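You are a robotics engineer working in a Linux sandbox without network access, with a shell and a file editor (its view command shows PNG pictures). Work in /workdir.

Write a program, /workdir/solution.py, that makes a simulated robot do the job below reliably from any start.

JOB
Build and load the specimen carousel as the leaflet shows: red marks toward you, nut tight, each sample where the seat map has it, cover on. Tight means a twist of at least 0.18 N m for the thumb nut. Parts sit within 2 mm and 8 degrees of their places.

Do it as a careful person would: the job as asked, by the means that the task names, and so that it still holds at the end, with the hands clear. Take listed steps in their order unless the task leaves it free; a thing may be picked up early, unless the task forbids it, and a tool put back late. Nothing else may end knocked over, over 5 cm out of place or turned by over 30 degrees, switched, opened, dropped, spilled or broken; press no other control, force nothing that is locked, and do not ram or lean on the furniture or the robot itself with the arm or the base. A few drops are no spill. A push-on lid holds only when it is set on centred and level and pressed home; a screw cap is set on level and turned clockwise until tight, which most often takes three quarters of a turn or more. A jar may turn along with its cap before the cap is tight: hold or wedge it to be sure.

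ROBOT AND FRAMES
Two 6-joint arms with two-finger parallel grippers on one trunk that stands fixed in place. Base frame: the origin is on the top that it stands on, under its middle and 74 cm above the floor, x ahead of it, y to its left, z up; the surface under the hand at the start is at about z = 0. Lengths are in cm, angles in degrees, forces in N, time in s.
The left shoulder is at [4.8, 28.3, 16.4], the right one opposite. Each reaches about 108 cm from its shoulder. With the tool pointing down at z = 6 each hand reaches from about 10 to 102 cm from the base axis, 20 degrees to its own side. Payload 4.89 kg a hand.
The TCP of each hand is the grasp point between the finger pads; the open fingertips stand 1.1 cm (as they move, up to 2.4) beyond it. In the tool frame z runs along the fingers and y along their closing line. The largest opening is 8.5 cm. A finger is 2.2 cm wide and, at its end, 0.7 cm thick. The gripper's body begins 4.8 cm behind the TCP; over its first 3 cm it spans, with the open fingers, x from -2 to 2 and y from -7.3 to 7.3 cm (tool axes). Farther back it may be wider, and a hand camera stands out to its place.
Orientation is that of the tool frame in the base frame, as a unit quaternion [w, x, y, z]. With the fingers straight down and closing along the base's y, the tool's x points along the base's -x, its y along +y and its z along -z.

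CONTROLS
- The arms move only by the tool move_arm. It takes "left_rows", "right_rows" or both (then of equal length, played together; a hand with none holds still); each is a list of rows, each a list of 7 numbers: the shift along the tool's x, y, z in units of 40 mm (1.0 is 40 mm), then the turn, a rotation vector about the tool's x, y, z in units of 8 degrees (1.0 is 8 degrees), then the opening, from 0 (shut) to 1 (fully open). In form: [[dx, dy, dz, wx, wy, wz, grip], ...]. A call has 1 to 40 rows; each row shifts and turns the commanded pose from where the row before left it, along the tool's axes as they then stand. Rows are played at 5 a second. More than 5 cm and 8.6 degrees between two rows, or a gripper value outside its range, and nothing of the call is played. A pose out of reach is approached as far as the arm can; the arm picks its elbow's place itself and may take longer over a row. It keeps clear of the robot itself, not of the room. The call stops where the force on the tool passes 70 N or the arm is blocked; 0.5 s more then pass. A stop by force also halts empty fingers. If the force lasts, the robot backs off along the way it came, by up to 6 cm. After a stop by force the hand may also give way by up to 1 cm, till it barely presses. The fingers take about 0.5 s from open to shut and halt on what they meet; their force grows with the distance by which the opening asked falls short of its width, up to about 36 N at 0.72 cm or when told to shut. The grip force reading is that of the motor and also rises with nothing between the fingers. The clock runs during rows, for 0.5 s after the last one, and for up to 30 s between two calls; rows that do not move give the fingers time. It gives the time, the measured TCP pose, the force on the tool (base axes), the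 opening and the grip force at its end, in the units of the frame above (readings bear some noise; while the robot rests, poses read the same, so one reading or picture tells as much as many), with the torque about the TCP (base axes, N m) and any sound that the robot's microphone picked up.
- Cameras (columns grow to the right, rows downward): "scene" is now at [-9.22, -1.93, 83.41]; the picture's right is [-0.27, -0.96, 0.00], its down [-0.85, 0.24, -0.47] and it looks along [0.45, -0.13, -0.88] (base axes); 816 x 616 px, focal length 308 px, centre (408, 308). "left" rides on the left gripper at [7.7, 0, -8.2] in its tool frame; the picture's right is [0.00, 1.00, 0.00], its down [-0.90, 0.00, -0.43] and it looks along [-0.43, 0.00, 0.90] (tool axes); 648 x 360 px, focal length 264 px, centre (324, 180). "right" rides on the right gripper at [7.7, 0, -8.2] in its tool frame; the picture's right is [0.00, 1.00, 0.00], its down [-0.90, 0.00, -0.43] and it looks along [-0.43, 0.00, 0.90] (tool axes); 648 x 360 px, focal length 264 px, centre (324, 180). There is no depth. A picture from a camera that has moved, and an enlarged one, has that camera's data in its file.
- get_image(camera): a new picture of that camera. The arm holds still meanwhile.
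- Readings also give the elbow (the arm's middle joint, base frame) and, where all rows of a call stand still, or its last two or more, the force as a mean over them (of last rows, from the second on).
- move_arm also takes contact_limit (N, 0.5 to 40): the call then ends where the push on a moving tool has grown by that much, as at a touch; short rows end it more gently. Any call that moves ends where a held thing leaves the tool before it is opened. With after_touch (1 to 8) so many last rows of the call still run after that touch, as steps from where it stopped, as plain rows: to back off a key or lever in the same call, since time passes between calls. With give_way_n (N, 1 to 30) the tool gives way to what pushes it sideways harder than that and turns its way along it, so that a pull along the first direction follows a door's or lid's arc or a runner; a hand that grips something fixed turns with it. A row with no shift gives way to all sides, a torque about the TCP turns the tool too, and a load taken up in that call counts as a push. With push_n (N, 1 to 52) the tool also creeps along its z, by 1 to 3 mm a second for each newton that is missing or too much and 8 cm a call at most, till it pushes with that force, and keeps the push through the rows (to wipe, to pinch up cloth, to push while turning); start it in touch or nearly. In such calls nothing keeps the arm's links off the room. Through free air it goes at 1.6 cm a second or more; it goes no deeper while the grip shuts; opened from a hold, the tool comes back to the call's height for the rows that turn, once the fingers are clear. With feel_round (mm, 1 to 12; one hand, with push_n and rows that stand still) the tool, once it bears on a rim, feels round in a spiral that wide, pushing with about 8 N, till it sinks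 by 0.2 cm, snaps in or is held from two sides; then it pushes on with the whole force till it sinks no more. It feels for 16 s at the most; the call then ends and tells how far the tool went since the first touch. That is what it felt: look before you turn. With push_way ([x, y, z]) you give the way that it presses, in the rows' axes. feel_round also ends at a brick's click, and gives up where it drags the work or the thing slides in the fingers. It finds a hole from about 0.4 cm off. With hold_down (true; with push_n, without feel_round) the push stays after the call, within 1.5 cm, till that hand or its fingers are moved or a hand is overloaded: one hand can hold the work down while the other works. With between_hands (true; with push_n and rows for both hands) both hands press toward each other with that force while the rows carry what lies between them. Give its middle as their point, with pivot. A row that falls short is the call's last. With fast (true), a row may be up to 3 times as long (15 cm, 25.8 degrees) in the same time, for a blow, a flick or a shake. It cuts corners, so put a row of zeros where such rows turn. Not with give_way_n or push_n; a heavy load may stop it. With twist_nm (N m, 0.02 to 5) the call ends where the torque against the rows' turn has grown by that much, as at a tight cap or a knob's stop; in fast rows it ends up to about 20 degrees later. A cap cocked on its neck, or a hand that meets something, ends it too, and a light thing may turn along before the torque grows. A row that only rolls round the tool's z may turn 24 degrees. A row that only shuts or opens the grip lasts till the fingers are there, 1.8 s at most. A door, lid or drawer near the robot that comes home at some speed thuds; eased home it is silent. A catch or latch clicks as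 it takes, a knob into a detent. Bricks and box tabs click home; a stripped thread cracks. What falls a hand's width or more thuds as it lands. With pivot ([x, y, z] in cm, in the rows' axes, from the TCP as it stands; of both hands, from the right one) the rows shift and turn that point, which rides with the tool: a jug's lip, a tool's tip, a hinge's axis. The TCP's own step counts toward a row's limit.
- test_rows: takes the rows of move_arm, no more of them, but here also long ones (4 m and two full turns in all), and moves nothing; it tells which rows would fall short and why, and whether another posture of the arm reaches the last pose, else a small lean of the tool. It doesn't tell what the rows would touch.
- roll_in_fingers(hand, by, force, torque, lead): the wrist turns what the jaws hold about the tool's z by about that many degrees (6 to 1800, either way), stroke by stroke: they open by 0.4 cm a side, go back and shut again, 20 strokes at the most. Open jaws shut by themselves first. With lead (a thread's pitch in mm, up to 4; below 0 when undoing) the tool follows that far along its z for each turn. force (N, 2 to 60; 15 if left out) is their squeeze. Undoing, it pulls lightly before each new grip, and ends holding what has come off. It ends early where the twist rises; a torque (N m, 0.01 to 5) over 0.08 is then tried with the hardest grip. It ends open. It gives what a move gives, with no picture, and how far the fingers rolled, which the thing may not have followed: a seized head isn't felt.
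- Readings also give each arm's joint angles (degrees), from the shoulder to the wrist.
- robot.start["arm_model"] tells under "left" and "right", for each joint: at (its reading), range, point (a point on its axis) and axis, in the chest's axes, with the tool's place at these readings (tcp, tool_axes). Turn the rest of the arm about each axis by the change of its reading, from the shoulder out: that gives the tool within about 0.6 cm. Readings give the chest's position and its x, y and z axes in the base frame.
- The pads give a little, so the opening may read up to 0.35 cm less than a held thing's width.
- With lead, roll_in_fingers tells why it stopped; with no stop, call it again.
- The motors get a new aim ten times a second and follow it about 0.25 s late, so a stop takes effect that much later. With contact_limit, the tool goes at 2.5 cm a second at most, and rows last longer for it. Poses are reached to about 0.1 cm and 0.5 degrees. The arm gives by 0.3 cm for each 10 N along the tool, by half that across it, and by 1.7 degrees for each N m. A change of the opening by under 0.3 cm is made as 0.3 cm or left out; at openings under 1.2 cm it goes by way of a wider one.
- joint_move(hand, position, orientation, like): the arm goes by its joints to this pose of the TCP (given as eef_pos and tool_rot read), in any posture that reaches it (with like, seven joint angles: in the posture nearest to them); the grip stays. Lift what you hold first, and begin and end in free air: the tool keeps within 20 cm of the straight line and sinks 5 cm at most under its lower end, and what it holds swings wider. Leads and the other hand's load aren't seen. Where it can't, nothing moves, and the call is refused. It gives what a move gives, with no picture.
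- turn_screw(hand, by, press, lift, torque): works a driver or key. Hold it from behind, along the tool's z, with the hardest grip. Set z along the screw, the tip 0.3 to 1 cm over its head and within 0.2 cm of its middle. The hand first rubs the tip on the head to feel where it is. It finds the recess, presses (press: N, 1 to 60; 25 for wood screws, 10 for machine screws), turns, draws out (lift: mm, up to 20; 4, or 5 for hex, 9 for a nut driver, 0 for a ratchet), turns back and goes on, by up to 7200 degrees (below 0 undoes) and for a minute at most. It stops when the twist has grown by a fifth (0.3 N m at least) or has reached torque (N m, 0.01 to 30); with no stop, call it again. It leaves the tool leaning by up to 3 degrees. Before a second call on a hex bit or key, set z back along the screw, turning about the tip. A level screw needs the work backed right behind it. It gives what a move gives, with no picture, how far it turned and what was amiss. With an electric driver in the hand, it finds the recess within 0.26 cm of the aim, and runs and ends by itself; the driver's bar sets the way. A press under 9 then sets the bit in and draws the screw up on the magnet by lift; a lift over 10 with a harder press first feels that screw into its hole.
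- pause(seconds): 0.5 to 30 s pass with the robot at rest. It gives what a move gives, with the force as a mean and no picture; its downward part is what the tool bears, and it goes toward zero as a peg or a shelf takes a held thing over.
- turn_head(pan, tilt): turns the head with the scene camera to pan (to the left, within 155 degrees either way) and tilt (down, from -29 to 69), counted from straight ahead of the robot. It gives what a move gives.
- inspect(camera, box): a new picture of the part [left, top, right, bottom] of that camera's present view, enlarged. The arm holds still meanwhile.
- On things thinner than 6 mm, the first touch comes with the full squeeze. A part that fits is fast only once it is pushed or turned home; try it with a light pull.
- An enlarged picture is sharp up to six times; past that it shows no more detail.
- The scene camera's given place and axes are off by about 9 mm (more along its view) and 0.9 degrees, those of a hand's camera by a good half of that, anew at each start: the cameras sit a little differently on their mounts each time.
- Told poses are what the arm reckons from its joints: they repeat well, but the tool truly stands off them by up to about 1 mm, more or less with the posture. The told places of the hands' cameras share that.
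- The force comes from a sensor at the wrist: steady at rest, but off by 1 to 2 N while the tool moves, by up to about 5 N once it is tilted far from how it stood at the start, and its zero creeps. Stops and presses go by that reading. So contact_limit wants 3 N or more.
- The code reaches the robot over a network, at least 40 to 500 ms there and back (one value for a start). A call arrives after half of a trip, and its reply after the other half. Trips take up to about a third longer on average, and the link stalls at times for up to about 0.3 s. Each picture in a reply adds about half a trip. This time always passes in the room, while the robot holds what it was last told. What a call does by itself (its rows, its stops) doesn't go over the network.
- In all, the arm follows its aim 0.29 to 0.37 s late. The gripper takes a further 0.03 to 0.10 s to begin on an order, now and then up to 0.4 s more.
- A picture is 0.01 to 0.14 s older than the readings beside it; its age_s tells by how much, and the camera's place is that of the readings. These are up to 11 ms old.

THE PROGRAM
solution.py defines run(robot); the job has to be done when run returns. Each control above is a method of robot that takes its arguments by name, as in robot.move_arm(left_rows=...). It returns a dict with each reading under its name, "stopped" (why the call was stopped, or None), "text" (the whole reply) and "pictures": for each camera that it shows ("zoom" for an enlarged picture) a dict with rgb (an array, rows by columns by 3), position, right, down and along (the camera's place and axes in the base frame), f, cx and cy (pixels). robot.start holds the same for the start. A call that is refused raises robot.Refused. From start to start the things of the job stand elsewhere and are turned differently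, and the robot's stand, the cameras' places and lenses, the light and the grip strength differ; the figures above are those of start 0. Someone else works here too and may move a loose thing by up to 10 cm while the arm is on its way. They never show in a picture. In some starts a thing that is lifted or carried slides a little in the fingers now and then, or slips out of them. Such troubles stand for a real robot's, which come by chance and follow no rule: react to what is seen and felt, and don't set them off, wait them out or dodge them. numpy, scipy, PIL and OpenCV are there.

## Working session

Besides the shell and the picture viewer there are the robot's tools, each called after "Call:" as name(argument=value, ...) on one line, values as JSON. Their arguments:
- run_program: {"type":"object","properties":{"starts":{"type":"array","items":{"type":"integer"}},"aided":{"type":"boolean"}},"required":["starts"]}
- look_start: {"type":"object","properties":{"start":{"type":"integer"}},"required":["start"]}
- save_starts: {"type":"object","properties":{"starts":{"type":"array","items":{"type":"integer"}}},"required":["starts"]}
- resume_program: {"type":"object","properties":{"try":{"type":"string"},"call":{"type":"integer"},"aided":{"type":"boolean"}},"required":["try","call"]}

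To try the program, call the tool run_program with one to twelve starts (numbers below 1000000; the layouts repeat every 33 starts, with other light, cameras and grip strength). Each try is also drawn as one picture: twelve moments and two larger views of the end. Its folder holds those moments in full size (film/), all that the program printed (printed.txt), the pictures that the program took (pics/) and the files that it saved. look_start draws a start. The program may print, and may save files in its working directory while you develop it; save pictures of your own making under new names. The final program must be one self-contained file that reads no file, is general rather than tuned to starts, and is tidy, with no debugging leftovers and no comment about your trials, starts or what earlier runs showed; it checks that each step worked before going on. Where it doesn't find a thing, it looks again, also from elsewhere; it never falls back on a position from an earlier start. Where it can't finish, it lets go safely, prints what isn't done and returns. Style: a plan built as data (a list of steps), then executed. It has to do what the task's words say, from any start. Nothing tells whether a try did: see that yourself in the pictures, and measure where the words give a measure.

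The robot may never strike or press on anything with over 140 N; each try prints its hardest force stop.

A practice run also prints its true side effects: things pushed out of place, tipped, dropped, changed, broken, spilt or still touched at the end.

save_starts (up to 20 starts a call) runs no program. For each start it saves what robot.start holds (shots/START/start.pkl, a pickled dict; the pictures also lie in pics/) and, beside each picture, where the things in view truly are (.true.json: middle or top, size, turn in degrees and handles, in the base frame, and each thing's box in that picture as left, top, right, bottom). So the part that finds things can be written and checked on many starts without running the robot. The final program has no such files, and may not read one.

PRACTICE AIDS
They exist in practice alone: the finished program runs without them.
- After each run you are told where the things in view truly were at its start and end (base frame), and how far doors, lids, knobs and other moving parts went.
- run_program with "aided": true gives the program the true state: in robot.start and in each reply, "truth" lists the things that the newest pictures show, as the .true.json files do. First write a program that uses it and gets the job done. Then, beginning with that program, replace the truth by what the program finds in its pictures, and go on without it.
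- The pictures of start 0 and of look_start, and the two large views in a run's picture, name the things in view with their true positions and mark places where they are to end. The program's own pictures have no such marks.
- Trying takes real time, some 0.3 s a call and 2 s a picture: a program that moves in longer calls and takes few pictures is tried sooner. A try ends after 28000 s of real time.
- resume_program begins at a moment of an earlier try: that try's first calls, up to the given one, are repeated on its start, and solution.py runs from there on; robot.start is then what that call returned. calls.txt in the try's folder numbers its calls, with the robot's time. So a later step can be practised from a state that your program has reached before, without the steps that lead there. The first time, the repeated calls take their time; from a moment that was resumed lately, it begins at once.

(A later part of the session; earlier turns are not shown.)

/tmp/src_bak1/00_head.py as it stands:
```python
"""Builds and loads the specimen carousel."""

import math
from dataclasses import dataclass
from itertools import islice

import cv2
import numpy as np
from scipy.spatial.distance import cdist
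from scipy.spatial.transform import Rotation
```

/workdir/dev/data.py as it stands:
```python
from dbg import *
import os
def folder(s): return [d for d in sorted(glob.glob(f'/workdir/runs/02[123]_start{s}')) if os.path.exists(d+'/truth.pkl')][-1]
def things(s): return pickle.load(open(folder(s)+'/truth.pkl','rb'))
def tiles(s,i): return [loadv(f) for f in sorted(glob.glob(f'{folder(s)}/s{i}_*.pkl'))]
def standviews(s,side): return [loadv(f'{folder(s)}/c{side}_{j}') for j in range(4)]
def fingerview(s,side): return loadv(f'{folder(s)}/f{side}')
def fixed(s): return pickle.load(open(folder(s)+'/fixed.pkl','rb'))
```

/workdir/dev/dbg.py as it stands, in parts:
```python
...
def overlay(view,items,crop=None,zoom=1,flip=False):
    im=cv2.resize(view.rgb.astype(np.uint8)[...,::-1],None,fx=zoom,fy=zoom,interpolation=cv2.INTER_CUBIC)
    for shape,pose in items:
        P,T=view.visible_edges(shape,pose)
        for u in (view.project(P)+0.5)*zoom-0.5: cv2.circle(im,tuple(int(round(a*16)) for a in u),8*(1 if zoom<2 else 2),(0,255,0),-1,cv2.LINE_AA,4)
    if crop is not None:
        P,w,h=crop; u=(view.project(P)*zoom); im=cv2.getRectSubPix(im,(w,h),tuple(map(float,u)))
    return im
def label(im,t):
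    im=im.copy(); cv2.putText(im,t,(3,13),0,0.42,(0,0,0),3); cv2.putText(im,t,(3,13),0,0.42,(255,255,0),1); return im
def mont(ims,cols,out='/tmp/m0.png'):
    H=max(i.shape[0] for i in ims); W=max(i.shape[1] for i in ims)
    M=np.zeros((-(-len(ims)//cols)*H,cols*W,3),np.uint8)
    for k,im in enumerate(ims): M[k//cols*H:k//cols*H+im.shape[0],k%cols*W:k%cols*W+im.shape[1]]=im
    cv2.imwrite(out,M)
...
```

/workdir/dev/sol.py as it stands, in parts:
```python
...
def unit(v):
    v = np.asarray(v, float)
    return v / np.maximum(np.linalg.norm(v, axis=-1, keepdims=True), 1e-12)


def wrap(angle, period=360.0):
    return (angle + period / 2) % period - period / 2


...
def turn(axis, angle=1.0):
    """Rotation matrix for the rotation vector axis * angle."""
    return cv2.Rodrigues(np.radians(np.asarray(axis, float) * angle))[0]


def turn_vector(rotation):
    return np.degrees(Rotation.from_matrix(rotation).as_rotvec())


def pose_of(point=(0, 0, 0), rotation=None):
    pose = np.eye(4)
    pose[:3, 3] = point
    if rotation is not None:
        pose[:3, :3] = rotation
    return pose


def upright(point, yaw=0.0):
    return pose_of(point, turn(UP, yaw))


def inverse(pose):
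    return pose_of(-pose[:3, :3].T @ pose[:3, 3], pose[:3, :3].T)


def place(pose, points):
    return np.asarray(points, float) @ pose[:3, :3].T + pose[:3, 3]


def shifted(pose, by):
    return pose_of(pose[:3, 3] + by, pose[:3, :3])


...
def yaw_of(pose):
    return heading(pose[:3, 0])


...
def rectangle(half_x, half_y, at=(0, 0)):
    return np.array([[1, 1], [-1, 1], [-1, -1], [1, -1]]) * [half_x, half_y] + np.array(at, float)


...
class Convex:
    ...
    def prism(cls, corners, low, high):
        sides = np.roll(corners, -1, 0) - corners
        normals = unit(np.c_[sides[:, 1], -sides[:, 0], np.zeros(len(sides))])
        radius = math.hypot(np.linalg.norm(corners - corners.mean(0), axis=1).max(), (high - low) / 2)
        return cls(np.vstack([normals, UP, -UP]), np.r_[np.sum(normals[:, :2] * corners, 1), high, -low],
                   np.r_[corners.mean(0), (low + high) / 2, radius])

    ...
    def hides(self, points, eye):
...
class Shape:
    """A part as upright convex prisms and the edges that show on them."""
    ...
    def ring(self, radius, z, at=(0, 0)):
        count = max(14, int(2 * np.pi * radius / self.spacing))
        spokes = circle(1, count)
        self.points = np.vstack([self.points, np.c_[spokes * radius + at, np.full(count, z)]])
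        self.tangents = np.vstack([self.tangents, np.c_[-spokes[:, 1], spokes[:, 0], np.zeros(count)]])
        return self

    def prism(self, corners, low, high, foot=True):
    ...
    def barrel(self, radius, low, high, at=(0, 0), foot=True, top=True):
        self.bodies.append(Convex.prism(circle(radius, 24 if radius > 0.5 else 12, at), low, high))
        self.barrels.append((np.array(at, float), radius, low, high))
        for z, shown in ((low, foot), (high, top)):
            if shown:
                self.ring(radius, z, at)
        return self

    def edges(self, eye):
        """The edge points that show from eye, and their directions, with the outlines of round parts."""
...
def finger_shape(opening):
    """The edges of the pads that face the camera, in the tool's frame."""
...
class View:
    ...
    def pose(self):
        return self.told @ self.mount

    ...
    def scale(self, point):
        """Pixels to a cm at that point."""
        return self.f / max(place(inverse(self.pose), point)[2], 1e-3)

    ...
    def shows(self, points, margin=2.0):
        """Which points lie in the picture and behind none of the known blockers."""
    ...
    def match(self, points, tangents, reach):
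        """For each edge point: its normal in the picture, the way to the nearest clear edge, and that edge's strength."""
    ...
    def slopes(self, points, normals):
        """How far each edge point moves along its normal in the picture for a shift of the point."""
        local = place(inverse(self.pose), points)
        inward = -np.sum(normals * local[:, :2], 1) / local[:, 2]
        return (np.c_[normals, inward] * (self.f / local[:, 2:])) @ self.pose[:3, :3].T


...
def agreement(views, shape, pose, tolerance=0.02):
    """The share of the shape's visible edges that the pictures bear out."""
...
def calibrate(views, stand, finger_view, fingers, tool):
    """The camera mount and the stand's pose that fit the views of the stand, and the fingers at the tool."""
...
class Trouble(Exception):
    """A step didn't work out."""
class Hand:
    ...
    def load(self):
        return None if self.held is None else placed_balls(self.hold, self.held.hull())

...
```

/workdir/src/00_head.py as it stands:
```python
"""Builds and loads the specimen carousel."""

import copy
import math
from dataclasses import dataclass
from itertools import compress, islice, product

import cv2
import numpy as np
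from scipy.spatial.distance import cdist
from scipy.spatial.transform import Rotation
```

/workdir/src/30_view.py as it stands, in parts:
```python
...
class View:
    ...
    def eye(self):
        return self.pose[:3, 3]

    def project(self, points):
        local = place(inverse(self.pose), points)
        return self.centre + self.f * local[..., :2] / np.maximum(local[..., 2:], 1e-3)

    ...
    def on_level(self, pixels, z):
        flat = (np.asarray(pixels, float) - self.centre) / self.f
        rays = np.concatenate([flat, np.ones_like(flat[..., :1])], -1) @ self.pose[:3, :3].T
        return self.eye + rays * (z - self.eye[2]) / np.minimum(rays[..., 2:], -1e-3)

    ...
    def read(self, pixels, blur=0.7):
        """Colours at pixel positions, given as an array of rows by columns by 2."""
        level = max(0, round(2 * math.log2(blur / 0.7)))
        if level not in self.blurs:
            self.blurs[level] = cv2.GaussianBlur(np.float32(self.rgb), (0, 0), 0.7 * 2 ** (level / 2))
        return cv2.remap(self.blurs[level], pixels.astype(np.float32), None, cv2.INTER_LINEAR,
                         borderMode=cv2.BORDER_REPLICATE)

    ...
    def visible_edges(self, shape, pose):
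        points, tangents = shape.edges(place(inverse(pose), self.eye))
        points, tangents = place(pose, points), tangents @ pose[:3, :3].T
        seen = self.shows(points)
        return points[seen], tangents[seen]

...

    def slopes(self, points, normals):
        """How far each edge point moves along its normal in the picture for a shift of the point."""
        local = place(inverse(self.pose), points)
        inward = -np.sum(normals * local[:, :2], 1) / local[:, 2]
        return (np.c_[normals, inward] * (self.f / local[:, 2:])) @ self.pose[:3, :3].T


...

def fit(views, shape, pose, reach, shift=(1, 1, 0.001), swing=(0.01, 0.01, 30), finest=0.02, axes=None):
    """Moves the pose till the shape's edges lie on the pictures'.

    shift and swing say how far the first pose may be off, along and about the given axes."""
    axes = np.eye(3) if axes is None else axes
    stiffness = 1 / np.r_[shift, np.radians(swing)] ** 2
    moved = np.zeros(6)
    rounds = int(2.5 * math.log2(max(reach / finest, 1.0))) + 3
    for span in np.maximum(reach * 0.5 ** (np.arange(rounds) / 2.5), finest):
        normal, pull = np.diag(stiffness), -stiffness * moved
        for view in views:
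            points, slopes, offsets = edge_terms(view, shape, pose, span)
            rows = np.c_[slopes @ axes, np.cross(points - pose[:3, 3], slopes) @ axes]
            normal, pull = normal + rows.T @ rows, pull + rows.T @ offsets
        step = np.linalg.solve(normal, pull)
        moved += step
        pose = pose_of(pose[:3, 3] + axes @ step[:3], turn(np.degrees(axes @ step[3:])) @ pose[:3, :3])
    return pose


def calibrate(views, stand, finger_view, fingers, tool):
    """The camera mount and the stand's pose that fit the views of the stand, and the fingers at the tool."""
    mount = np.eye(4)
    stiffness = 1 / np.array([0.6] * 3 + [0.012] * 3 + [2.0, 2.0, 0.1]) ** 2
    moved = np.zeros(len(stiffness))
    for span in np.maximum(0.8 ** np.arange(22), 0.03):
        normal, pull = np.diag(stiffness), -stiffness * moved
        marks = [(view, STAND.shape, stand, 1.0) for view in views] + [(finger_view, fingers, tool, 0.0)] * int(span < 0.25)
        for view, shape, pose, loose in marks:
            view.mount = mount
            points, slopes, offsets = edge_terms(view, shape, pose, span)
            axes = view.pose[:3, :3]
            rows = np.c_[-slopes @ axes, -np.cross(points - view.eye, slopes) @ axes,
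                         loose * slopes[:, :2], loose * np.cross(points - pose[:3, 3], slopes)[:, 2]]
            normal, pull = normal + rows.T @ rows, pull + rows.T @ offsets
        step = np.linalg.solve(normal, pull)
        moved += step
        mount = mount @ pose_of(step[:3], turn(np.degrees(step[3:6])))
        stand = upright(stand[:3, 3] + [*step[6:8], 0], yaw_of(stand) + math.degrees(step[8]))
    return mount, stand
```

```bash
cd /workdir && cat > dev/bundle.py <<'EOF'
from data import *
def raw(sh,eye):
    b=sh.bodies; sh.bodies=[]; P,T=sh.edges(eye); sh.bodies=b; return P,T
def hidden(sh,P,eye):
    h=np.zeros(len(P),bool)
    for b in sh.bodies: h|=b.hides(P,eye)
    return h
def bundle(p,groups,reach=0.1,fixed=(),n=6,fine=0.025,mprior=(.5,.012)):
    """groups: list of dict(mounts={key:4x4}, items=[dict(name,make,views,pose,free)]); view.key names its mount. Global dims p."""
    names=[k for k in p if k not in fixed]; p=dict(p); N=len(names)
    class Rec(dict):
        def __getitem__(s,k): s.used.add(k); return dict.__getitem__(s,k)
    for it in range(n):
        span=max(fine,reach*0.7**it); AG=np.eye(N)/.05**2; bG=np.zeros(N); keep=[]; cache={}
        for G in groups:
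            mounts,items=G['mounts'],G['items']; keys=list(mounts); M=N+6*len(keys)+6*len(items); A=np.zeros((M,M)); b=np.zeros(M)
            for gi,g in enumerate(items):
                if g['make'] not in cache:
                    q=Rec(p); q.used=set(); sh=g['make'](q); cache[g['make']]=sh,{k:g['make']({**p,nm:p[nm]+1e-5}) for k,nm in enumerate(names) if nm in q.used}
                sh,sd=cache[g['make']]; pose=g['pose']
                for v in g['views']:
                    v.mount=mounts[v.key]; eye=place(inverse(pose),v.eye); P,T=raw(sh,eye)
                    Pw,Tw=place(pose,P),T@pose[:3,:3].T; ok=~hidden(sh,P,eye)&v.shows(Pw)
                    if ok.sum()<5: continue
                    px=max(2,span*v.scale(pose[:3,3])); nr,off,st=v.match(Pw[ok],Tw[ok],px); sp=px/2.5; v.blurs={}
                    w=np.sqrt(st)/(1+(off/(1.3*sp))**2)/sp*g.get('w',1); S=v.slopes(Pw[ok],nr)*w[:,None]; J=np.zeros((ok.sum(),M))
                    for k,s2 in sd.items():
                        P2=raw(s2,eye)[0]
                        if P2.shape==P.shape: J[:,k]=np.sum(S*(((P2-P)/1e-5)[ok]@pose[:3,:3].T),1)
                    o=N+6*len(keys)+6*gi; J[:,o:o+3]=S; J[:,o+3:o+6]=np.cross(Pw[ok]-pose[:3,3],S); ax=v.pose[:3,:3]
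                    o=N+6*keys.index(v.key); J[:,o:o+6]=-np.c_[S@ax,np.cross(Pw[ok]-v.eye,S)@ax]
                    A+=J.T@J; b+=J.T@(off*w)
            pr=np.r_[([mprior[0]]*3+[mprior[1]]*3)*len(keys),np.ravel([g.get('free',[1,1,1e-7,1e-7,1e-7,.1]) for g in items])]
            Li=np.linalg.inv(A[N:,N:]+np.diag(1/pr**2)); AG+=A[:N,:N]-A[:N,N:]@Li@A[N:,:N]; bG+=b[:N]-A[:N,N:]@Li@b[N:]; keep.append((Li,A[N:,:N],b[N:]))
        d=np.linalg.solve(AG,bG) if N else np.zeros(0)
        for k,nm in enumerate(names): p[nm]+=d[k]
        for G,(Li,C,bl) in zip(groups,keep):
            e=Li@(bl-C@d); keys=list(G['mounts'])
            for k,key in enumerate(keys): x=e[6*k:6*k+6]; G['mounts'][key]=G['mounts'][key]@pose_of(x[:3],turn(np.degrees(x[3:])))
            for gi,g in enumerate(G['items']):
                x=e[6*len(keys)+6*gi:][:6]; g['pose']=pose_of(g['pose'][:3,3]+x[:3],turn(np.degrees(x[3:]))@g['pose'][:3,:3])
    print(' '.join(f'{k}={x:.3f}' for k,x in p.items() if k in names))
    return p
EOF
cat > /tmp/a.py <<'EOF'
import sys; sys.path.insert(0,'/workdir/dev')
from bundle import *
# stand-only calibration, then the fingers' offset
R={}
for s in range(33):
    for side in ('right','left'):
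        V=standviews(s,side); fv=fingerview(s,side); w,tool=fv.extra
        t=time.time(); blank=copy.copy(fv); blank.size=np.array([1,1])
        m,st=calibrate(V,V[0].extra,blank,finger_shape(w),tool)
        fv.mount=m; fs=finger_shape(w)
        best=max((fit([fv],fs,tool@pose_of([dx,0,dz]),.25,(.5,.5,.5),(.01,.01,.01),axes=tool[:3,:3]) for dx in(-.2,0,.2) for dz in (-.2,0,.2)),key=lambda p:agreement([fv],fs,p))
        print(s,side[0],m[:3,3],turn_vector(m[:3,:3]),st[:2,3],'%.2f'%yaw_of(st),np.array([agreement([v],STAND.shape,st) for v in V]).round(2),(inverse(tool)@best)[:3,3],'%.2f'%agreement([fv],fs,best))
        R[s,side]=m,st
pickle.dump(R,open('/tmp/cal0.pkl','wb'))
EOF
time python3 /tmp/a.py
```

```text
0 r [0.152 0.148 0.625] [-0.153  0.043 -0.906] [25.519 -4.503] 0.52 [0.32 0.75 0.74 0.67] [-0.008 -0.003  0.263] 0.85
0 l [-0.208 -0.067  0.474] [ 0.362 -0.227 -0.512] [25.447 -4.554] -0.00 [0.65 0.8  0.78 0.66] [-0.044 -0.009  0.226] 0.85
1 r [-0.289 -0.342 -0.027] [-0.737  0.088 -0.757] [25.253 -9.556] 0.55 [0.66 0.7  0.38 0.28] [ 0.452 -0.028 -0.642] 0.39
1 l [-0.1    0.414 -0.44 ] [-0.326 -0.458  0.579] [25.469 -9.532] -0.78 [0.   0.81 0.76 0.65] [-0.04  -0.032  0.27 ] 0.76
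2 r [ 0.013 -0.516 -0.087] [-0.346 -0.043  0.235] [25.525 -9.482] -0.28 [0.62 0.66 0.79 0.63] [-0.135 -0.029  0.281] 0.88
2 l [-0.322 -0.045  0.351] [-0.199  0.383  0.224] [25.48 -9.5 ] -0.35 [0.57 0.75 0.69 0.66] [0.047 0.039 0.246] 0.83
3 r [ 0.254 -0.156 -0.075] [ 0.262 -0.41  -0.784] [74.267  4.652] -179.35 [0.55 0.74 0.2  0.45] [ 0.6   -0.042 -0.759] 0.43
3 l [-0.066 -0.134  0.176] [-0.485  0.565 -0.339] [74.509  4.521] -179.58 [0.7  0.8  0.78 0.65] [-0.088  0.03   0.295] 0.83
4 r [ 0.083 -0.023  1.478] [-0.597 -0.015 -0.466] [26.189  5.097] -0.02 [0.61 0.67 0.1  0.18] [-0.66  -0.011  0.216] 0.43
4 l [-0.465  0.207 -0.444] [ 0.632  0.252 -0.781] [25.783  5.18 ] 0.51 [0.76 0.46 0.44 0.67] [-0.498 -0.044  0.206] 0.80
5 r [-0.305 -0.045  0.721] [0.33  0.156 0.161] [25.202 -9.744] 0.07 [0.39 0.73 0.23 0.41] [ 0.456 -0.016 -0.635] 0.40
5 l [-0.225 -0.577  0.3  ] [-0.718  0.196 -0.651] [25.493 -9.538] 0.02 [0.6  0.76 0.71 0.62] [-0.035  0.007  0.26 ] 0.87
6 r [-0.022 -0.93   0.876] [-0.467  0.257  0.576] [25.592  0.474] -0.23 [0.34 0.68 0.74 0.7 ] [ 0.047 -0.125  0.25 ] 0.78
6 l [ 0.326 -0.263 -0.408] [-0.766 -0.183  0.98 ] [25.579  0.367] -0.25 [0.62 0.8  0.83 0.7 ] [0.    0.016 0.337] 0.83
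7 r [ 0.123 -0.195  0.061] [-0.326 -0.111  0.127] [25.781 -5.194] 0.15 [0.72 0.39 0.2  0.29] [ 0.26  -0.136  0.19 ] 0.83
7 l [-0.264 -0.026  0.523] [-0.07   0.111  0.664] [25.826 -5.104] -0.12 [0.48 0.41 0.2  0.14] [0.266 0.056 0.277] 0.87
8 r [-0.379 -0.229 -0.496] [-0.328  0.668  0.778] [26.061 -4.893] -0.83 [0.77 0.57 0.24 0.29] [ 0.232 -0.008 -0.022] 0.44
8 l [ 0.268 -0.053  0.355] [ 0.24  -0.494  0.036] [25.641 -4.599] -0.13 [0.29 0.34 0.6  0.43] [-0.034  0.017 -0.099] 0.84
9 r [-0.09   0.103 -1.208] [-0.109 -0.021 -0.205] [25.51  -4.484] 0.21 [0.66 0.77 0.77 0.73] [-0.108  0.009  0.368] 0.84
9 l [-0.405 -0.024 -0.705] [ 0.346  0.23  -0.481] [25.5   -4.496] 0.85 [0.29 0.79 0.78 0.64] [-0.075  0.047  0.357] 0.78
10 r [-0.309 -0.43   0.772] [-0.28   0.206 -0.121] [25.478 -4.528] 0.26 [0.33 0.73 0.76 0.64] [ 0.009 -0.056  0.193] 0.83
10 l [ 0.026 -0.545  1.193] [-0.384  0.013 -0.411] [25.537 -4.569] -0.19 [0.67 0.78 0.74 0.59] [-0.122 -0.035  0.278] 0.87
11 r [-0.048 -0.123 -0.59 ] [-0.557 -0.059 -0.116] [25.507 -9.522] 0.14 [0.62 0.73 0.76 0.71] [-0.067  0.015  0.243] 0.90
11 l [ 0.085  0.095 -0.771] [-0.439  0.046  0.806] [25.475 -9.483] -0.69 [0.05 0.75 0.72 0.62] [-0.032 -0.005  0.249] 0.83
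12 r [-0.455 -0.355  0.581] [-0.278  0.507 -0.11 ] [25.489 -9.449] 0.27 [0.63 0.69 0.76 0.7 ] [-0.041 -0.006  0.244] 0.86
12 l [ 0.785  0.243 -0.51 ] [-0.079 -0.819 -0.371] [25.449 -9.554] -0.63 [0.23 0.79 0.74 0.72] [-0.049  0.026  0.223] 0.83
13 r [-0.097 -0.555  0.597] [-0.917  0.308  0.647] [73.969  3.854] 179.14 [0.46 0.5  0.16 0.28] [ 0.128 -0.044 -0.378] 0.41
13 l [-0.204 -0.115 -0.306] [-0.014  0.243 -0.652] [74.106  4.103] -179.51 [0.77 0.82 0.18 0.31] [ 0.076 -0.041 -0.029] 0.37
14 r [0.146 0.457 0.015] [ 1.169 -0.086  1.556] [20.748 -9.976] -1.25 [0.4  0.36 0.37 0.32] [ 0.289 -0.073 -0.314] 0.45
14 l [ 0.428  0.112 -1.07 ] [-0.145 -0.377 -0.078] [20.46 -9.53] 0.23 [0.47 0.79 0.78 0.74] [-0.126  0.008  0.327] 0.85
15 r [ 0.302  0.183 -0.302] [-0.004 -0.371 -0.161] [26.353  6.062] -0.15 [0.18 0.14 0.36 0.08] [-0.017  0.008 -0.164] 0.40
15 l [-0.186 -0.196 -0.042] [-0.047 -0.034 -0.213] [26.145  5.938] 0.32 [0.66 0.7  0.15 0.3 ] [-0.524  0.063  0.762] 0.46
16 r [-0.565 -0.139  0.041] [-0.294  0.183 -0.324] [20.575  0.47 ] 0.49 [0.36 0.76 0.75 0.71] [ 0.066 -0.038  0.18 ] 0.80
16 l [-0.277 -0.018 -0.496] [ 0.213  0.279 -0.188] [20.475  0.483] 0.02 [0.66 0.81 0.78 0.7 ] [-0.074  0.018  0.218] 0.88
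17 r [ 0.02  -0.342 -0.16 ] [-0.285 -0.149 -0.258] [25.249  0.805] 0.68 [0.65 0.77 0.28 0.45] [-0.441  0.112  0.228] 0.80
17 l [ 0.259 -0.393  0.427] [-0.439 -0.088 -0.059] [25.531  0.501] 0.15 [0.32 0.79 0.79 0.67] [-0.001  0.055  0.356] 0.84
18 r [-0.373 -0.46   0.017] [-0.372 -0.006 -0.059] [25.774 -9.267] 0.31 [0.34 0.33 0.41 0.49] [-0.211  0.103  0.248] 0.43
18 l [-0.087 -0.194  0.45 ] [-0.385 -0.135 -0.042] [25.508 -9.512] -0.27 [0.65 0.77 0.76 0.64] [-0.041 -0.049  0.272] 0.85
19 r [-0.11  -0.168  0.358] [-0.185  0.28  -0.23 ] [25.478 -4.527] 0.60 [0.28 0.66 0.7  0.64] [ 0.131 -0.078  0.041] 0.76
19 l [ 0.012 -0.696  0.476] [-0.273 -0.401 -0.51 ] [25.458 -4.605] 0.15 [0.68 0.73 0.48 0.45] [-0.278  0.099  0.338] 0.84
20 r [-0.419  0.224  0.155] [0.861 0.723 1.232] [20.921 -4.203] -0.19 [0.24 0.3  0.42 0.37] [ 0.006 -0.129 -0.195] 0.67
20 l [-0.374  0.146  0.169] [-0.064 -0.032 -0.212] [20.541 -4.602] -0.09 [0.59 0.75 0.66 0.61] [-0.089  0.021  0.317] 0.86
21 r [-0.001 -0.16   0.127] [ 0.202 -0.131 -0.621] [26.258  0.622] -0.23 [0.66 0.36 0.19 0.19] [ 0.597  0.076 -0.64 ] 0.44
21 l [-0.499 -0.348 -0.734] [-1.49   1.151  3.57 ] [26.059  0.668] -3.44 [0.18 0.3  0.17 0.2 ] [ 0.183  0.033 -0.557] 0.23
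22 r [-0.181 -0.043 -0.898] [-0.074  0.295 -0.041] [25.433 -4.49 ] -0.03 [0.68 0.73 0.79 0.73] [-0.102  0.016  0.205] 0.87
22 l [-0.815  0.054 -0.02 ] [ 0.311  0.269 -1.336] [25.4   -4.488] 1.31 [0.37 0.77 0.73 0.7 ] [-0.092 -0.003  0.038] 0.66
23 r [ 0.531  0.189 -0.321] [ 0.244 -0.652  0.638] [24.887 -5.068] -0.19 [0.73 0.77 0.19 0.31] [-0.111  0.105 -0.482] 0.35
23 l [-0.342  0.412 -0.435] [ 0.545  0.385 -0.275] [25.001 -5.018] 0.23 [0.2  0.34 0.4  0.74] [-0.158 -0.099 -0.371] 0.38
24 r [-0.178  0.37   0.167] [1.412 0.543 2.002] [25.684 -4.207] -1.65 [0.34 0.43 0.3  0.38] [-0.403  0.056 -0.051] 0.24
24 l [-0.528 -0.529  0.612] [-0.567  0.107 -0.185] [25.548 -4.529] 0.04 [0.61 0.76 0.73 0.69] [-0.016  0.002  0.286] 0.87
25 r [0.142 0.275 0.07 ] [ 0.947 -0.065  0.493] [21.33  -9.095] -1.01 [0.35 0.2  0.08 0.25] [ 0.097 -0.101  0.369] 0.24
25 l [ 0.308 -0.182  0.336] [-0.419 -0.427  0.443] [20.936 -9.126] -1.20 [0.36 0.36 0.29 0.46] [-0.289  0.018 -0.144] 0.45
26 r [-0.296  0.115 -0.19 ] [0.106 0.445 0.578] [26.166 -9.717] -0.73 [0.74 0.32 0.37 0.39] [ 0.204  0.026 -0.606] 0.55
26 l [-0.053 -0.106 -0.312] [-0.627  0.16   0.887] [25.725 -9.691] -0.85 [0.61 0.23 0.59 0.37] [-1.018  0.018  1.116] 0.41
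27 r [-0.52  -0.245 -0.565] [-0.254  0.346 -0.83 ] [25.532 -4.473] 0.45 [0.68 0.76 0.83 0.72] [-0.018  0.017  0.271] 0.83
27 l [-0.101  0.038  0.01 ] [ 0.182  0.041 -0.207] [25.476 -4.487] 0.03 [0.57 0.79 0.78 0.63] [-0.088  0.012  0.226] 0.88
28 r [-0.491 -0.089 -0.162] [-0.056  0.089  0.005] [20.486 -9.521] -0.09 [0.61 0.74 0.77 0.67] [-0.057 -0.027  0.176] 0.88
28 l [ 0.396  0.078 -0.494] [-0.464 -0.708  0.016] [20.522 -9.443] -0.24 [0.65 0.74 0.69 0.63] [-0.054  0.002  0.305] 0.88
29 r [-0.154  0.098  0.033] [-0.136  0.315  0.328] [20.452 -9.449] -0.24 [0.64 0.76 0.75 0.73] [-0.088 -0.043  0.181] 0.87
29 l [ 0.009  0.107 -0.449] [-0.106  0.453  1.018] [20.506 -9.418] -0.71 [0.54 0.35 0.3  0.27] [ 0.051 -0.058 -0.027] 0.27
30 r [-0.117 -0.149  0.404] [0.297 0.145 1.162] [ 21.083 -10.133] -0.80 [0.7  0.7  0.15 0.24] [ 0.302 -0.058  0.196] 0.46
30 l [ 0.361 -0.469 -0.405] [-0.542 -0.658 -0.488] [ 21.117 -10.063] 0.45 [0.67 0.77 0.14 0.31] [-0.062 -0.09  -0.47 ] 0.32
31 r [-0.131 -0.177  0.196] [-0.277  0.077  0.157] [25.481 -4.507] 0.18 [0.65 0.75 0.76 0.75] [-0.083  0.022  0.249] 0.87
31 l [ 0.287  0.024 -0.17 ] [-0.106  0.114  0.225] [25.471 -4.458] -0.35 [0.43 0.79 0.74 0.66] [-0.062  0.016  0.26 ] 0.86
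32 r [ 0.04   0.293 -0.157] [0.57  0.109 0.553] [25.994 -4.912] -1.04 [0.37 0.49 0.21 0.27] [-0.458 -0.022  0.291] 0.41
32 l [ 0.637 -0.226  0.232] [-0.037 -0.534 -0.037] [25.893 -4.919] -0.39 [0.24 0.34 0.39 0.63] [-0.642 -0.057  0.224] 0.80
real	0m28.297s
user	0m27.743s
sys	0m0.676s
```

```bash
cd /workdir
python3 - <<'EOF'
import re
f='/workdir/src/30_view.py'; s=open(f).read()
s=s.replace('''    def slopes(self, points, normals):''','''    def edge_field(self, corner, size, spread):
        """The edges in a window, as strength times the cosine and sine of twice their direction, spread over so many pixels."""
        pixels = np.dstack(np.meshgrid(*map(np.arange, size))).astype(np.float32)
        shades = 16 * np.sqrt(self.read(pixels + corner, 0.5 * spread) + 4)
        across, down = (cv2.Sobel(shades, -1, *order, scale=1 / 8) for order in ((1, 0), (0, 1)))
        field = np.sum((across + 1j * down) ** 2, 2)
        power, way = np.abs(field), np.exp(0.5j * np.angle(field))
        step = np.dstack([way.real, way.imag])
        crest = power >= np.maximum(*(cv2.remap(power, pixels + side * step, None, cv2.INTER_LINEAR) for side in (-1, 1)))
        field *= crest / (power + 16 / max(1.0, spread / 2))
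        return cv2.GaussianBlur(np.dstack([field.real, field.imag]), (0, 0), spread) * (2.5 * spread)

    def slopes(self, points, normals):''')
s=s.replace('''def fit(views,''','''def search(view, shape, poses, reach, tolerance):
    """Slides each of the poses on its level, by up to reach, to where the picture bears out the shape's edges best.

    It gives pairs of score and pose, the best first."""
    middle = poses[0][:3, 3]
    scale = view.scale(middle)
    slack = int(reach * scale) + 1
    half = int(1.3 * scale * np.linalg.norm(shape.points, axis=1).max()) + 2
    corner = np.rint(view.project(middle)) - half - slack
    field = view.edge_field(corner, [2 * (half + slack) + 1] * 2, max(1.0, tolerance * scale))
    found = []
    for pose in poses:
        points, tangents = view.visible_edges(shape, pose)
        pixels = view.project(points)
        along = unit(view.project(points + 0.01 * tangents) - pixels) @ [1j, -1]
        columns, rows = np.clip(np.rint(pixels - corner - slack), 0, 2 * half).astype(int).T
        stencil = np.zeros((2 * half + 1, 2 * half + 1, 2), np.float32)
        np.add.at(stencil, (rows, columns), np.c_[(along ** 2).real, (along ** 2).imag] / max(len(points), 30))
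        _, score, _, best = cv2.minMaxLoc(cv2.matchTemplate(field, stencil, cv2.TM_CCORR))
        anchor = points.mean(0) if len(points) else middle
        found.append((score, shifted(pose, view.on_level(view.project(anchor) + best - slack, anchor[2]) - anchor)))
    return sorted(found, key=lambda entry: -entry[0])


def fit(views,''')
open(f,'w').write(s)
EOF
cat > /tmp/a.py <<'EOF'
import sys; sys.path.insert(0,'/workdir/dev')
from bundle import *
R={}
def one(v,st):
    along=unit(st[:3,3]-v.eye)
    sc,p=search(v,STAND.shape,[shifted(st@upright((0,0,0),y),along*d) for d in np.arange(-1.5,1.6,.5) for y in (-2,0,2)],2.0,0.1)[0]
    p=fit([v],STAND.shape,p,.2,(1,1,1),(1,1,3),.03)
    return sc,p
for s in range(33):
    for side in ('right','left'):
        V=standviews(s,side); t=time.time(); out=[]
        for v in V: v.mount=np.eye(4); out.append(one(v,V[0].extra))
        print(s,side[0],np.array([o[0] for o in out]).round(2),np.array([agreement([v],STAND.shape,o[1]) for v,o in zip(V,out)]).round(2),np.array([o[1][2,3] for o in out]).round(2),'%.1f'%(time.time()-t))
        R[s,side]=[o[1] for o in out]
pickle.dump(R,open('/tmp/cal1.pkl','wb'))
EOF
time python3 /tmp/a.py | awk 'NR%2==1 || NR<10'
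```

```text
Traceback (most recent call last):
  File "/tmp/a.py", line 12, in <module>
    for v in V: v.mount=np.eye(4); out.append(one(v,V[0].extra))
                                              ~~~^^^^^^^^^^^^^^
  File "/tmp/a.py", line 6, in one
    sc,p=search(v,STAND.shape,[shifted(st@upright((0,0,0),y),along*d) for d in np.arange(-1.5,1.6,.5) for y in (-2,0,2)],2.0,0.1)[0]
         ~~~~~~^^^^^^^^^^^^^^^^^^^^^^^^^^^^^^^^^^^^^^^^^^^^^^^^^^^^^^^^^^^^^^^^^^^^^^^^^^^^^^^^^^^^^^^^^^^^^^^^^^^^^^^^^^^^^^^^^^
  File "/workdir/dev/sol.py", line 539, in search
    _, score, _, best = cv2.minMaxLoc(cv2.matchTemplate(field, stencil, cv2.TM_CCORR))
                                      ~~~~~~~~~~~~~~~~~^^^^^^^^^^^^^^^^^^^^^^^^^^^^^^
cv2.error: OpenCV(4.12.0) /io/opencv/modules/imgproc/src/templmatch.cpp:1168: error: (-215:Assertion failed) (depth == CV_8U || depth == CV_32F) && type == _templ.type() && _img.dims() <= 2 in function 'matchTemplate'


real	0m0.542s
user	0m0.634s
sys	0m0.067s
```

```bash
cd /workdir && python3 -c "import numpy; print(numpy.__version__)" && sed -i 's/return cv2.GaussianBlur(np.dstack(\[field.real, field.imag\]), (0, 0), spread) \* (2.5 \* spread)/return cv2.GaussianBlur(np.float32(np.dstack([field.real, field.imag]) * 2.5 * spread), (0, 0), spread)/' src/30_view.py && time python3 /tmp/a.py | awk 'NR%2==1 || NR<10'
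```

```text
2.3.5
0 r [0.81 0.92 0.77 0.81] [0.74 0.76 0.72 0.66] [1.1  0.53 0.56 0.38] 1.5
0 l [0.78 0.88 0.94 0.83] [0.75 0.8  0.79 0.74] [1.05 0.54 0.5  0.36] 1.5
1 r [0.79 0.89 0.79 0.74] [0.74 0.72 0.78 0.7 ] [ 0.19 -0.18 -0.06 -0.06] 1.6
1 l [0.82 0.79 0.84 0.78] [0.82 0.78 0.78 0.72] [ 0.61 -0.52 -0.56 -0.74] 1.5
2 r [0.79 0.83 0.9  0.76] [0.77 0.72 0.81 0.7 ] [0.32 0.2  0.13 0.2 ] 1.6
2 l [0.88 0.84 0.81 0.83] [0.81 0.78 0.74 0.71] [1.56 0.36 0.42 0.4 ] 1.5
3 r [0.78 0.85 0.71 0.73] [0.7  0.76 0.68 0.64] [ 0.72 -0.01 -0.11  0.06] 1.4
3 l [0.78 0.81 0.88 0.84] [0.79 0.81 0.81 0.68] [0.04 0.12 0.14 0.1 ] 1.8
4 r [0.7  0.83 0.4  0.42] [0.69 0.74 0.57 0.52] [1.63 1.48 1.47 1.22] 1.5
5 r [0.8  0.95 0.8  0.82] [0.77 0.79 0.74 0.61] [1.16 0.89 0.93 0.32] 1.4
6 r [0.77 0.85 0.85 0.79] [0.7  0.76 0.78 0.74] [1.4  0.99 1.04 1.08] 1.5
7 r [0.76 0.74 0.71 0.72] [0.74 0.66 0.5  0.67] [ 0.03 -0.41  0.04 -0.45] 1.6
8 r [0.79 0.89 0.79 0.87] [0.79 0.74 0.74 0.7 ] [-0.95 -1.04 -0.9  -0.82] 1.6
9 r [0.77 0.9  0.88 0.84] [0.8  0.76 0.75 0.76] [-0.81 -1.34 -1.06 -1.01] 1.6
10 r [0.79 0.87 0.86 0.8 ] [0.75 0.71 0.78 0.73] [1.16 0.68 0.83 0.71] 1.5
11 r [0.78 0.82 0.86 0.81] [0.76 0.72 0.72 0.72] [-0.29 -0.67 -0.45 -0.5 ] 1.6
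12 r [0.79 0.88 0.87 0.81] [0.76 0.73 0.77 0.72] [0.7  0.54 0.64 0.61] 1.5
13 r [0.81 0.83 0.72 0.73] [0.75 0.69 0.78 0.45] [ 0.92  0.36  0.66 -0.16] 1.5
14 r [0.81 0.78 0.75 0.72] [0.75 0.7  0.73 0.67] [1.37 1.15 1.35 0.88] 1.6
15 r [0.78 0.72 0.85 0.76] [0.75 0.74 0.72 0.3 ] [-0.53 -0.08 -0.16  0.65] 1.6
16 r [0.85 0.9  0.9  0.87] [0.73 0.78 0.77 0.76] [0.44 0.09 0.02 0.02] 1.7
17 r [0.79 0.93 0.77 0.75] [0.73 0.75 0.79 0.65] [ 0.07 -0.24 -0.16 -0.24] 1.6
18 r [0.81 0.84 0.83 0.82] [0.79 0.73 0.81 0.76] [-0.04 -0.41 -0.46 -0.21] 1.6
19 r [0.83 0.91 0.82 0.83] [0.75 0.74 0.75 0.69] [1.12 0.35 0.44 0.34] 1.6
20 r [0.73 0.84 0.91 0.47] [0.8  0.73 0.79 0.71] [2.25 1.46 1.52 1.24] 1.6
21 r [0.81 0.86 0.74 0.72] [0.74 0.74 0.78 0.4 ] [ 0.54 -0.01  0.12  0.64] 1.5
22 r [0.82 0.9  0.86 0.82] [0.77 0.76 0.8  0.66] [-0.62 -0.9  -0.82 -0.57] 1.5
23 r [0.78 0.88 0.7  0.76] [0.76 0.78 0.75 0.71] [ 0.11 -0.36 -0.16 -0.64] 1.5
24 r [0.77 0.85 0.75 0.7 ] [0.76 0.7  0.73 0.66] [1.51 0.92 1.02 1.03] 1.7
25 r [0.81 0.78 0.66 0.5 ] [0.74 0.68 0.78 0.72] [1.53 1.26 1.34 1.36] 1.6
26 r [0.76 0.84 0.76 0.74] [0.77 0.72 0.71 0.52] [-0.25 -0.28 -0.    0.12] 1.3
27 r [0.87 0.92 0.89 0.91] [0.79 0.77 0.83 0.73] [-0.18 -0.51 -0.45 -0.31] 1.5
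28 r [0.84 0.96 0.84 0.78] [0.76 0.76 0.78 0.72] [ 0.26  0.01 -0.09 -0.1 ] 1.3
29 r [0.83 0.91 0.92 0.85] [0.76 0.78 0.79 0.77] [ 0.05  0.11  0.07 -0.02] 1.3
30 r [0.77 0.82 0.65 0.66] [0.76 0.72 0.36 0.46] [0.48 0.28 1.63 0.58] 1.5
31 r [0.77 0.93 0.92 0.85] [0.75 0.76 0.72 0.75] [0.35 0.11 0.33 0.19] 1.3
32 r [0.81 0.87 0.6  0.75] [0.77 0.75 0.71 0.77] [1.65 1.23 1.39 1.12] 1.3
real	1m42.021s
user	1m41.781s
sys	0m0.978s
```

```bash
cd /workdir && cat > /tmp/b.py <<'EOF'
import sys; sys.path.insert(0,'/workdir/dev')
from bundle import *
R=pickle.load(open('/tmp/cal1.pkl','rb')); bad=[]
for (s,side),P in R.items():
    for j,(v,p) in enumerate(zip(standviews(s,side),P)):
        v.mount=np.eye(4); a=agreement([v],STAND.shape,p)
        if a<.56: bad.append((a,label(overlay(v,[(STAND.shape,p)]),f'{s}{side[0]}{j} {a:.2f} {(p[:3,3]-v.extra[:3,3]).round(1)} {wrap(yaw_of(p),180):.1f} {wrap(yaw_of(v.extra),180):.1f}')))
print(len(bad)); bad.sort(key=lambda e:e[0]); mont([b for a,b in bad[:6]],2)
EOF
python3 /tmp/b.py
```

```text
15
```

View /tmp/m0.png

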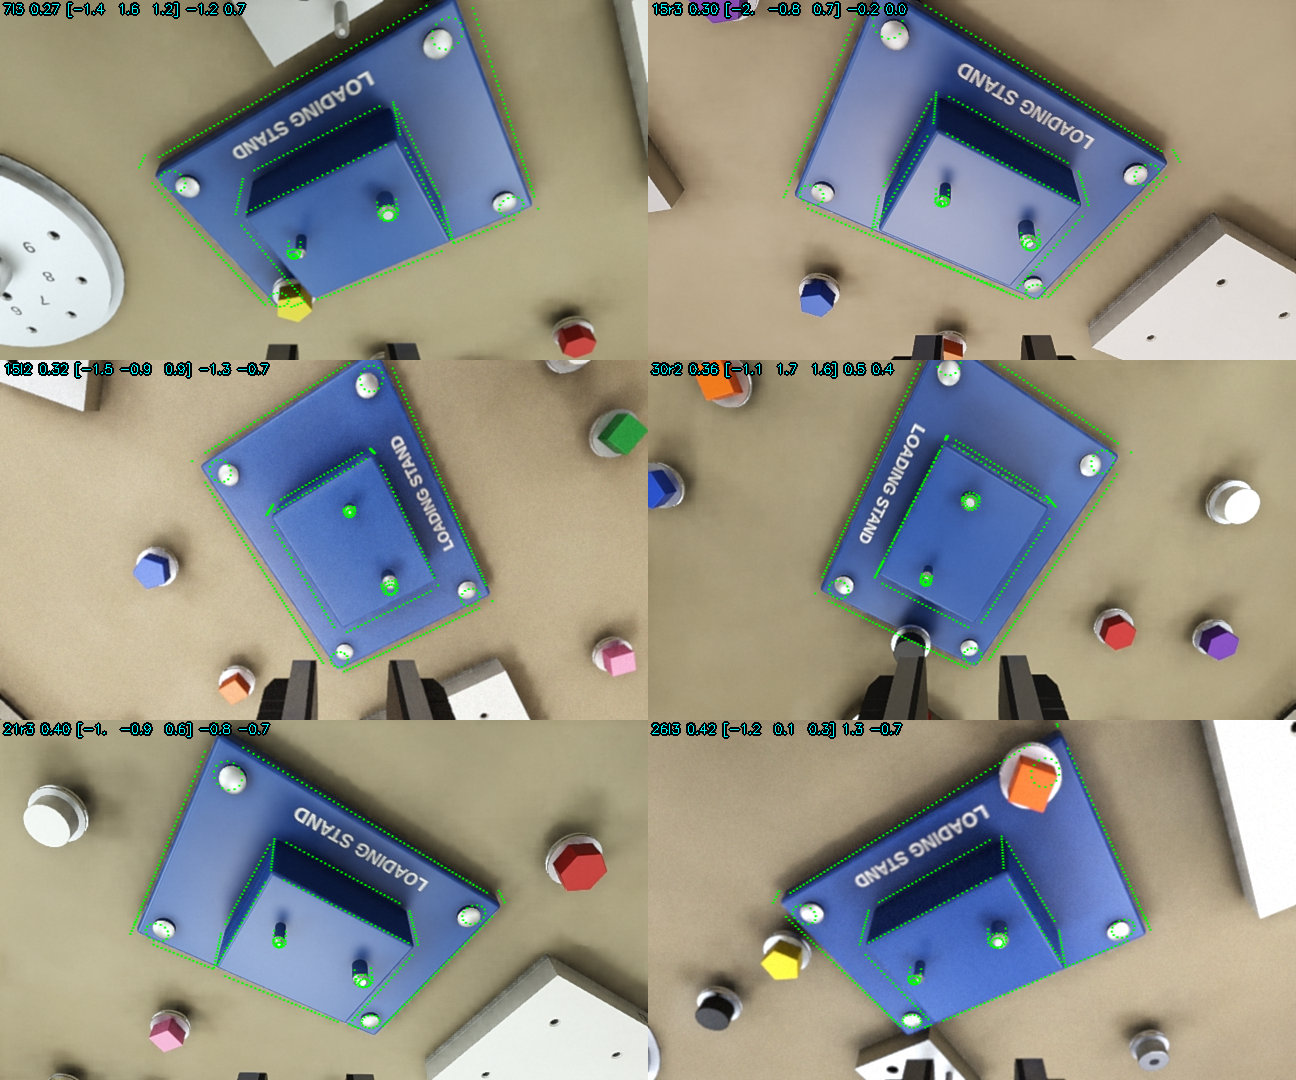

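```bash
cd /workdir && python3 - <<'EOF'
f='/workdir/src/30_view.py'; s=open(f).read()
i=s.index('def calibrate(')
s=s[:i]+'''def spot_stand(view, guess):
    """The stand's pose as this one view shows it, whatever the camera's error."""
    along = unit(guess[:3, 3] - view.eye)
    for reach, depths, yaws in ((2.5, (-1, 0, 1), (-3, 0, 3)), (0.6, np.arange(-1.5, 1.6, 0.5), (-1.5, 0, 1.5))):
        poses = [shifted(guess @ upright((0, 0, 0), yaw), along * depth) for depth in depths for yaw in yaws]
        guess = search(view, STAND.shape, poses, reach, 0.1)[0][1]
    return fit([view], STAND.shape, guess, 0.3, (1, 1, 1), (1, 1, 3), 0.03)


def calibrate(views, stand):
    """The correction of the camera's mount, and the stand's pose, with which all views of the stand agree."""
    marks = []
    for view in views:
        seen = spot_stand(view, stand)
        points = view.visible_edges(STAND.shape, seen)[0][::4]
        if agreement([view], STAND.shape, seen) > 0.5:
            marks.append((view, place(inverse(seen), points), place(inverse(view.pose), points)))
    if len(marks) < 3:
        raise Trouble("the stand doesn't show clearly enough")

    def unpack(x):
        return pose_of(x[:3], turn(x[3:6])), stand @ upright([*x[6:8], 0], x[8])

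    def misses(x):
        mount, pose = unpack(x)
        parts = [x / 20]
        for view, points, seen in marks:
            local = place(inverse(view.pose @ mount) @ pose, points)
            parts.append(np.ravel(local[:, :2] * seen[:, 2:] / local[:, 2:] - seen[:, :2]))
        return np.concatenate(parts)

    return unpack(least_squares(misses, np.zeros(9)).x)
'''
open(f,'w').write(s)
f='/workdir/src/00_head.py'; s=open(f).read()
s=s.replace('from scipy.spatial.distance','from scipy.optimize import least_squares, linear_sum_assignment\nfrom scipy.spatial.distance')
open(f,'w').write(s)
EOF
cat > dev/cal.py <<'EOF'
from bundle import *
from multiprocessing import Pool
cv2.setNumThreads(1)
def job(a):
    s,side=a; V=standviews(s,side); fv=fingerview(s,side); w,tool=fv.extra
    for v in V: v.mount=np.eye(4)
    m,st=calibrate(V,V[0].extra)
    for v in V+[fv]: v.mount=m
    fs=finger_shape(w)
    best=max((fit([fv],fs,tool@pose_of([dx,0,dz]),.25,(.5,.5,.5),(.01,.01,.01),axes=tool[:3,:3]) for dx in(-.2,0,.2) for dz in (-.2,0,.2)),key=lambda p:agreement([fv],fs,p))
    return m,st,np.array([agreement([v],STAND.shape,st) for v in V]),(inverse(tool)@best)[:3,3],agreement([fv],fs,best)
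if __name__=='__main__':
    K=[(s,side) for s in range(33) for side in ('right','left')]
    R=dict(zip(K,Pool(2).map(job,K))); pickle.dump(R,open('/workdir/dev/cal.pkl','wb'))
    for (s,side),(m,st,a,f,fa) in R.items():
        if a[1:].min()<.55 or fa<.7: print(s,side[0],m[:3,3],turn_vector(m[:3,:3]),st[:2,3],a.round(2),f,'%.2f'%fa)
    for side in ('right','left'):
        X=np.array([np.r_[m[:3,3],turn_vector(m[:3,:3]),wrap(st[:2,3]-.5,1),wrap(yaw_of(st),180),a,f] for (s,sd),(m,st,a,f,fa) in R.items() if sd==side])
        print(side,'mount,rot,stand err,yaw,agree,finger\n',X.mean(0).round(2),'\n',X.std(0).round(2),'\n',np.abs(X-X.mean(0)).max(0).round(2))
EOF
export OMP_NUM_THREADS=1 OPENBLAS_NUM_THREADS=1; time python3 dev/cal.py
```

```text
right mount,rot,stand err,yaw,agree,finger
 [-0.08 -0.16  0.23 -0.18  0.05  0.01  0.   -0.    0.01  0.62  0.72  0.74  0.67 -0.08  0.01  0.24] 
 [0.29 0.33 0.76 0.32 0.33 0.36 0.04 0.03 0.2  0.04 0.03 0.03 0.05 0.04 0.02 0.07] 
 [0.48 0.72 1.71 0.82 0.7  1.06 0.09 0.06 0.68 0.09 0.05 0.11 0.1  0.08 0.09 0.16]
left mount,rot,stand err,yaw,agree,finger
 [-0.01 -0.04  0.06 -0.05 -0.02 -0.18 -0.01 -0.01  0.12  0.58  0.75  0.73  0.64 -0.09  0.02  0.26] 
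 [0.35 0.33 0.6  0.31 0.33 0.38 0.03 0.05 0.17 0.17 0.03 0.04 0.03 0.04 0.03 0.04] 
 [0.68 0.75 1.58 0.66 0.69 0.9  0.08 0.12 0.56 0.58 0.11 0.09 0.07 0.09 0.06 0.1 ]
real	1m16.270s
user	2m19.433s
sys	0m1.794s
```

```bash
cd /workdir && cat > dev/m2.py <<'EOF'
from bundle import *
R=pickle.load(open('/workdir/dev/cal.pkl','rb'))
def stand(p):
    s=Shape(0.2).prism(rectangle(p['bx'],p['by']),0,p['bh'],foot=False).prism(rectangle(p['kx'],p['ky']),p['bh'],p['kh'])
    for x in (-1,1):
        for y in (-1,1): s.ring(p['sr'],p['sz'],(x*p['sx'],y*p['sy']))
    s.barrel(p['r1'],p['kh'],p['ph']-.12,(p['px'],p['py']),foot=False).barrel(p['r2'],p['kh'],p['ph']-.12,(p['px'],-p['py']),foot=False)
    return s.ring(p['t1'],p['ph'],(p['px'],p['py'])).ring(p['t2'],p['ph'],(p['px'],-p['py']))
p=dict(bx=4.4,by=6.05,bh=1,kx=2.33,ky=2.94,kh=3.5,sr=.44,sz=1.28,sx=3.5,sy=5.16,r1=.3,r2=.2,ph=4.38,px=-.6,py=1.7,t1=.2,t2=.1)
G=[]
for s in range(0,33,2):
    items=[]
    for side in ('right','left'):
        V=standviews(s,side)
        for v in V: v.key=side
        items.append(dict(name='stand',make=stand,views=V,pose=R[s,side][1]))
    G.append(dict(mounts={side:R[s,side][0] for side in ('right','left')},items=items))
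p=bundle(p,G,0.08,n=8)
print(np.mean([G_['mounts'][k][:3,3]-R[s,k][0][:3,3] for s,G_ in zip(range(0,33,2),G) for k in G_['mounts']],0))
p=bundle(p,G,0.03,n=8)
print(np.mean([G_['mounts'][k][:3,3]-R[s,k][0][:3,3] for s,G_ in zip(range(0,33,2),G) for k in G_['mounts']],0))
g=G[0]['items'][0]; mont([overlay(g['views'][k],[(stand(p),g['pose'])],(g['pose'][:3,3]+UP*2,1000,900),3) for k in (1,3)],2)
EOF
export OMP_NUM_THREADS=1 OPENBLAS_NUM_THREADS=1; time python3 dev/m2.py
```

```text
bx=4.453 by=6.122 bh=0.987 kx=2.355 ky=2.955 kh=3.475 sr=0.443 sz=1.254 sx=3.500 sy=5.198 r1=0.292 r2=0.189 ph=4.523 px=-0.591 py=1.701 t1=0.182 t2=0.081
[-0.004  0.093 -0.209]
bx=4.453 by=6.124 bh=0.979 kx=2.358 ky=2.953 kh=3.462 sr=0.443 sz=1.247 sx=3.500 sy=5.198 r1=0.293 r2=0.189 ph=4.518 px=-0.591 py=1.701 t1=0.181 t2=0.081
[-0.006  0.092 -0.204]
real	0m15.846s
user	0m13.276s
sys	0m2.567s
```

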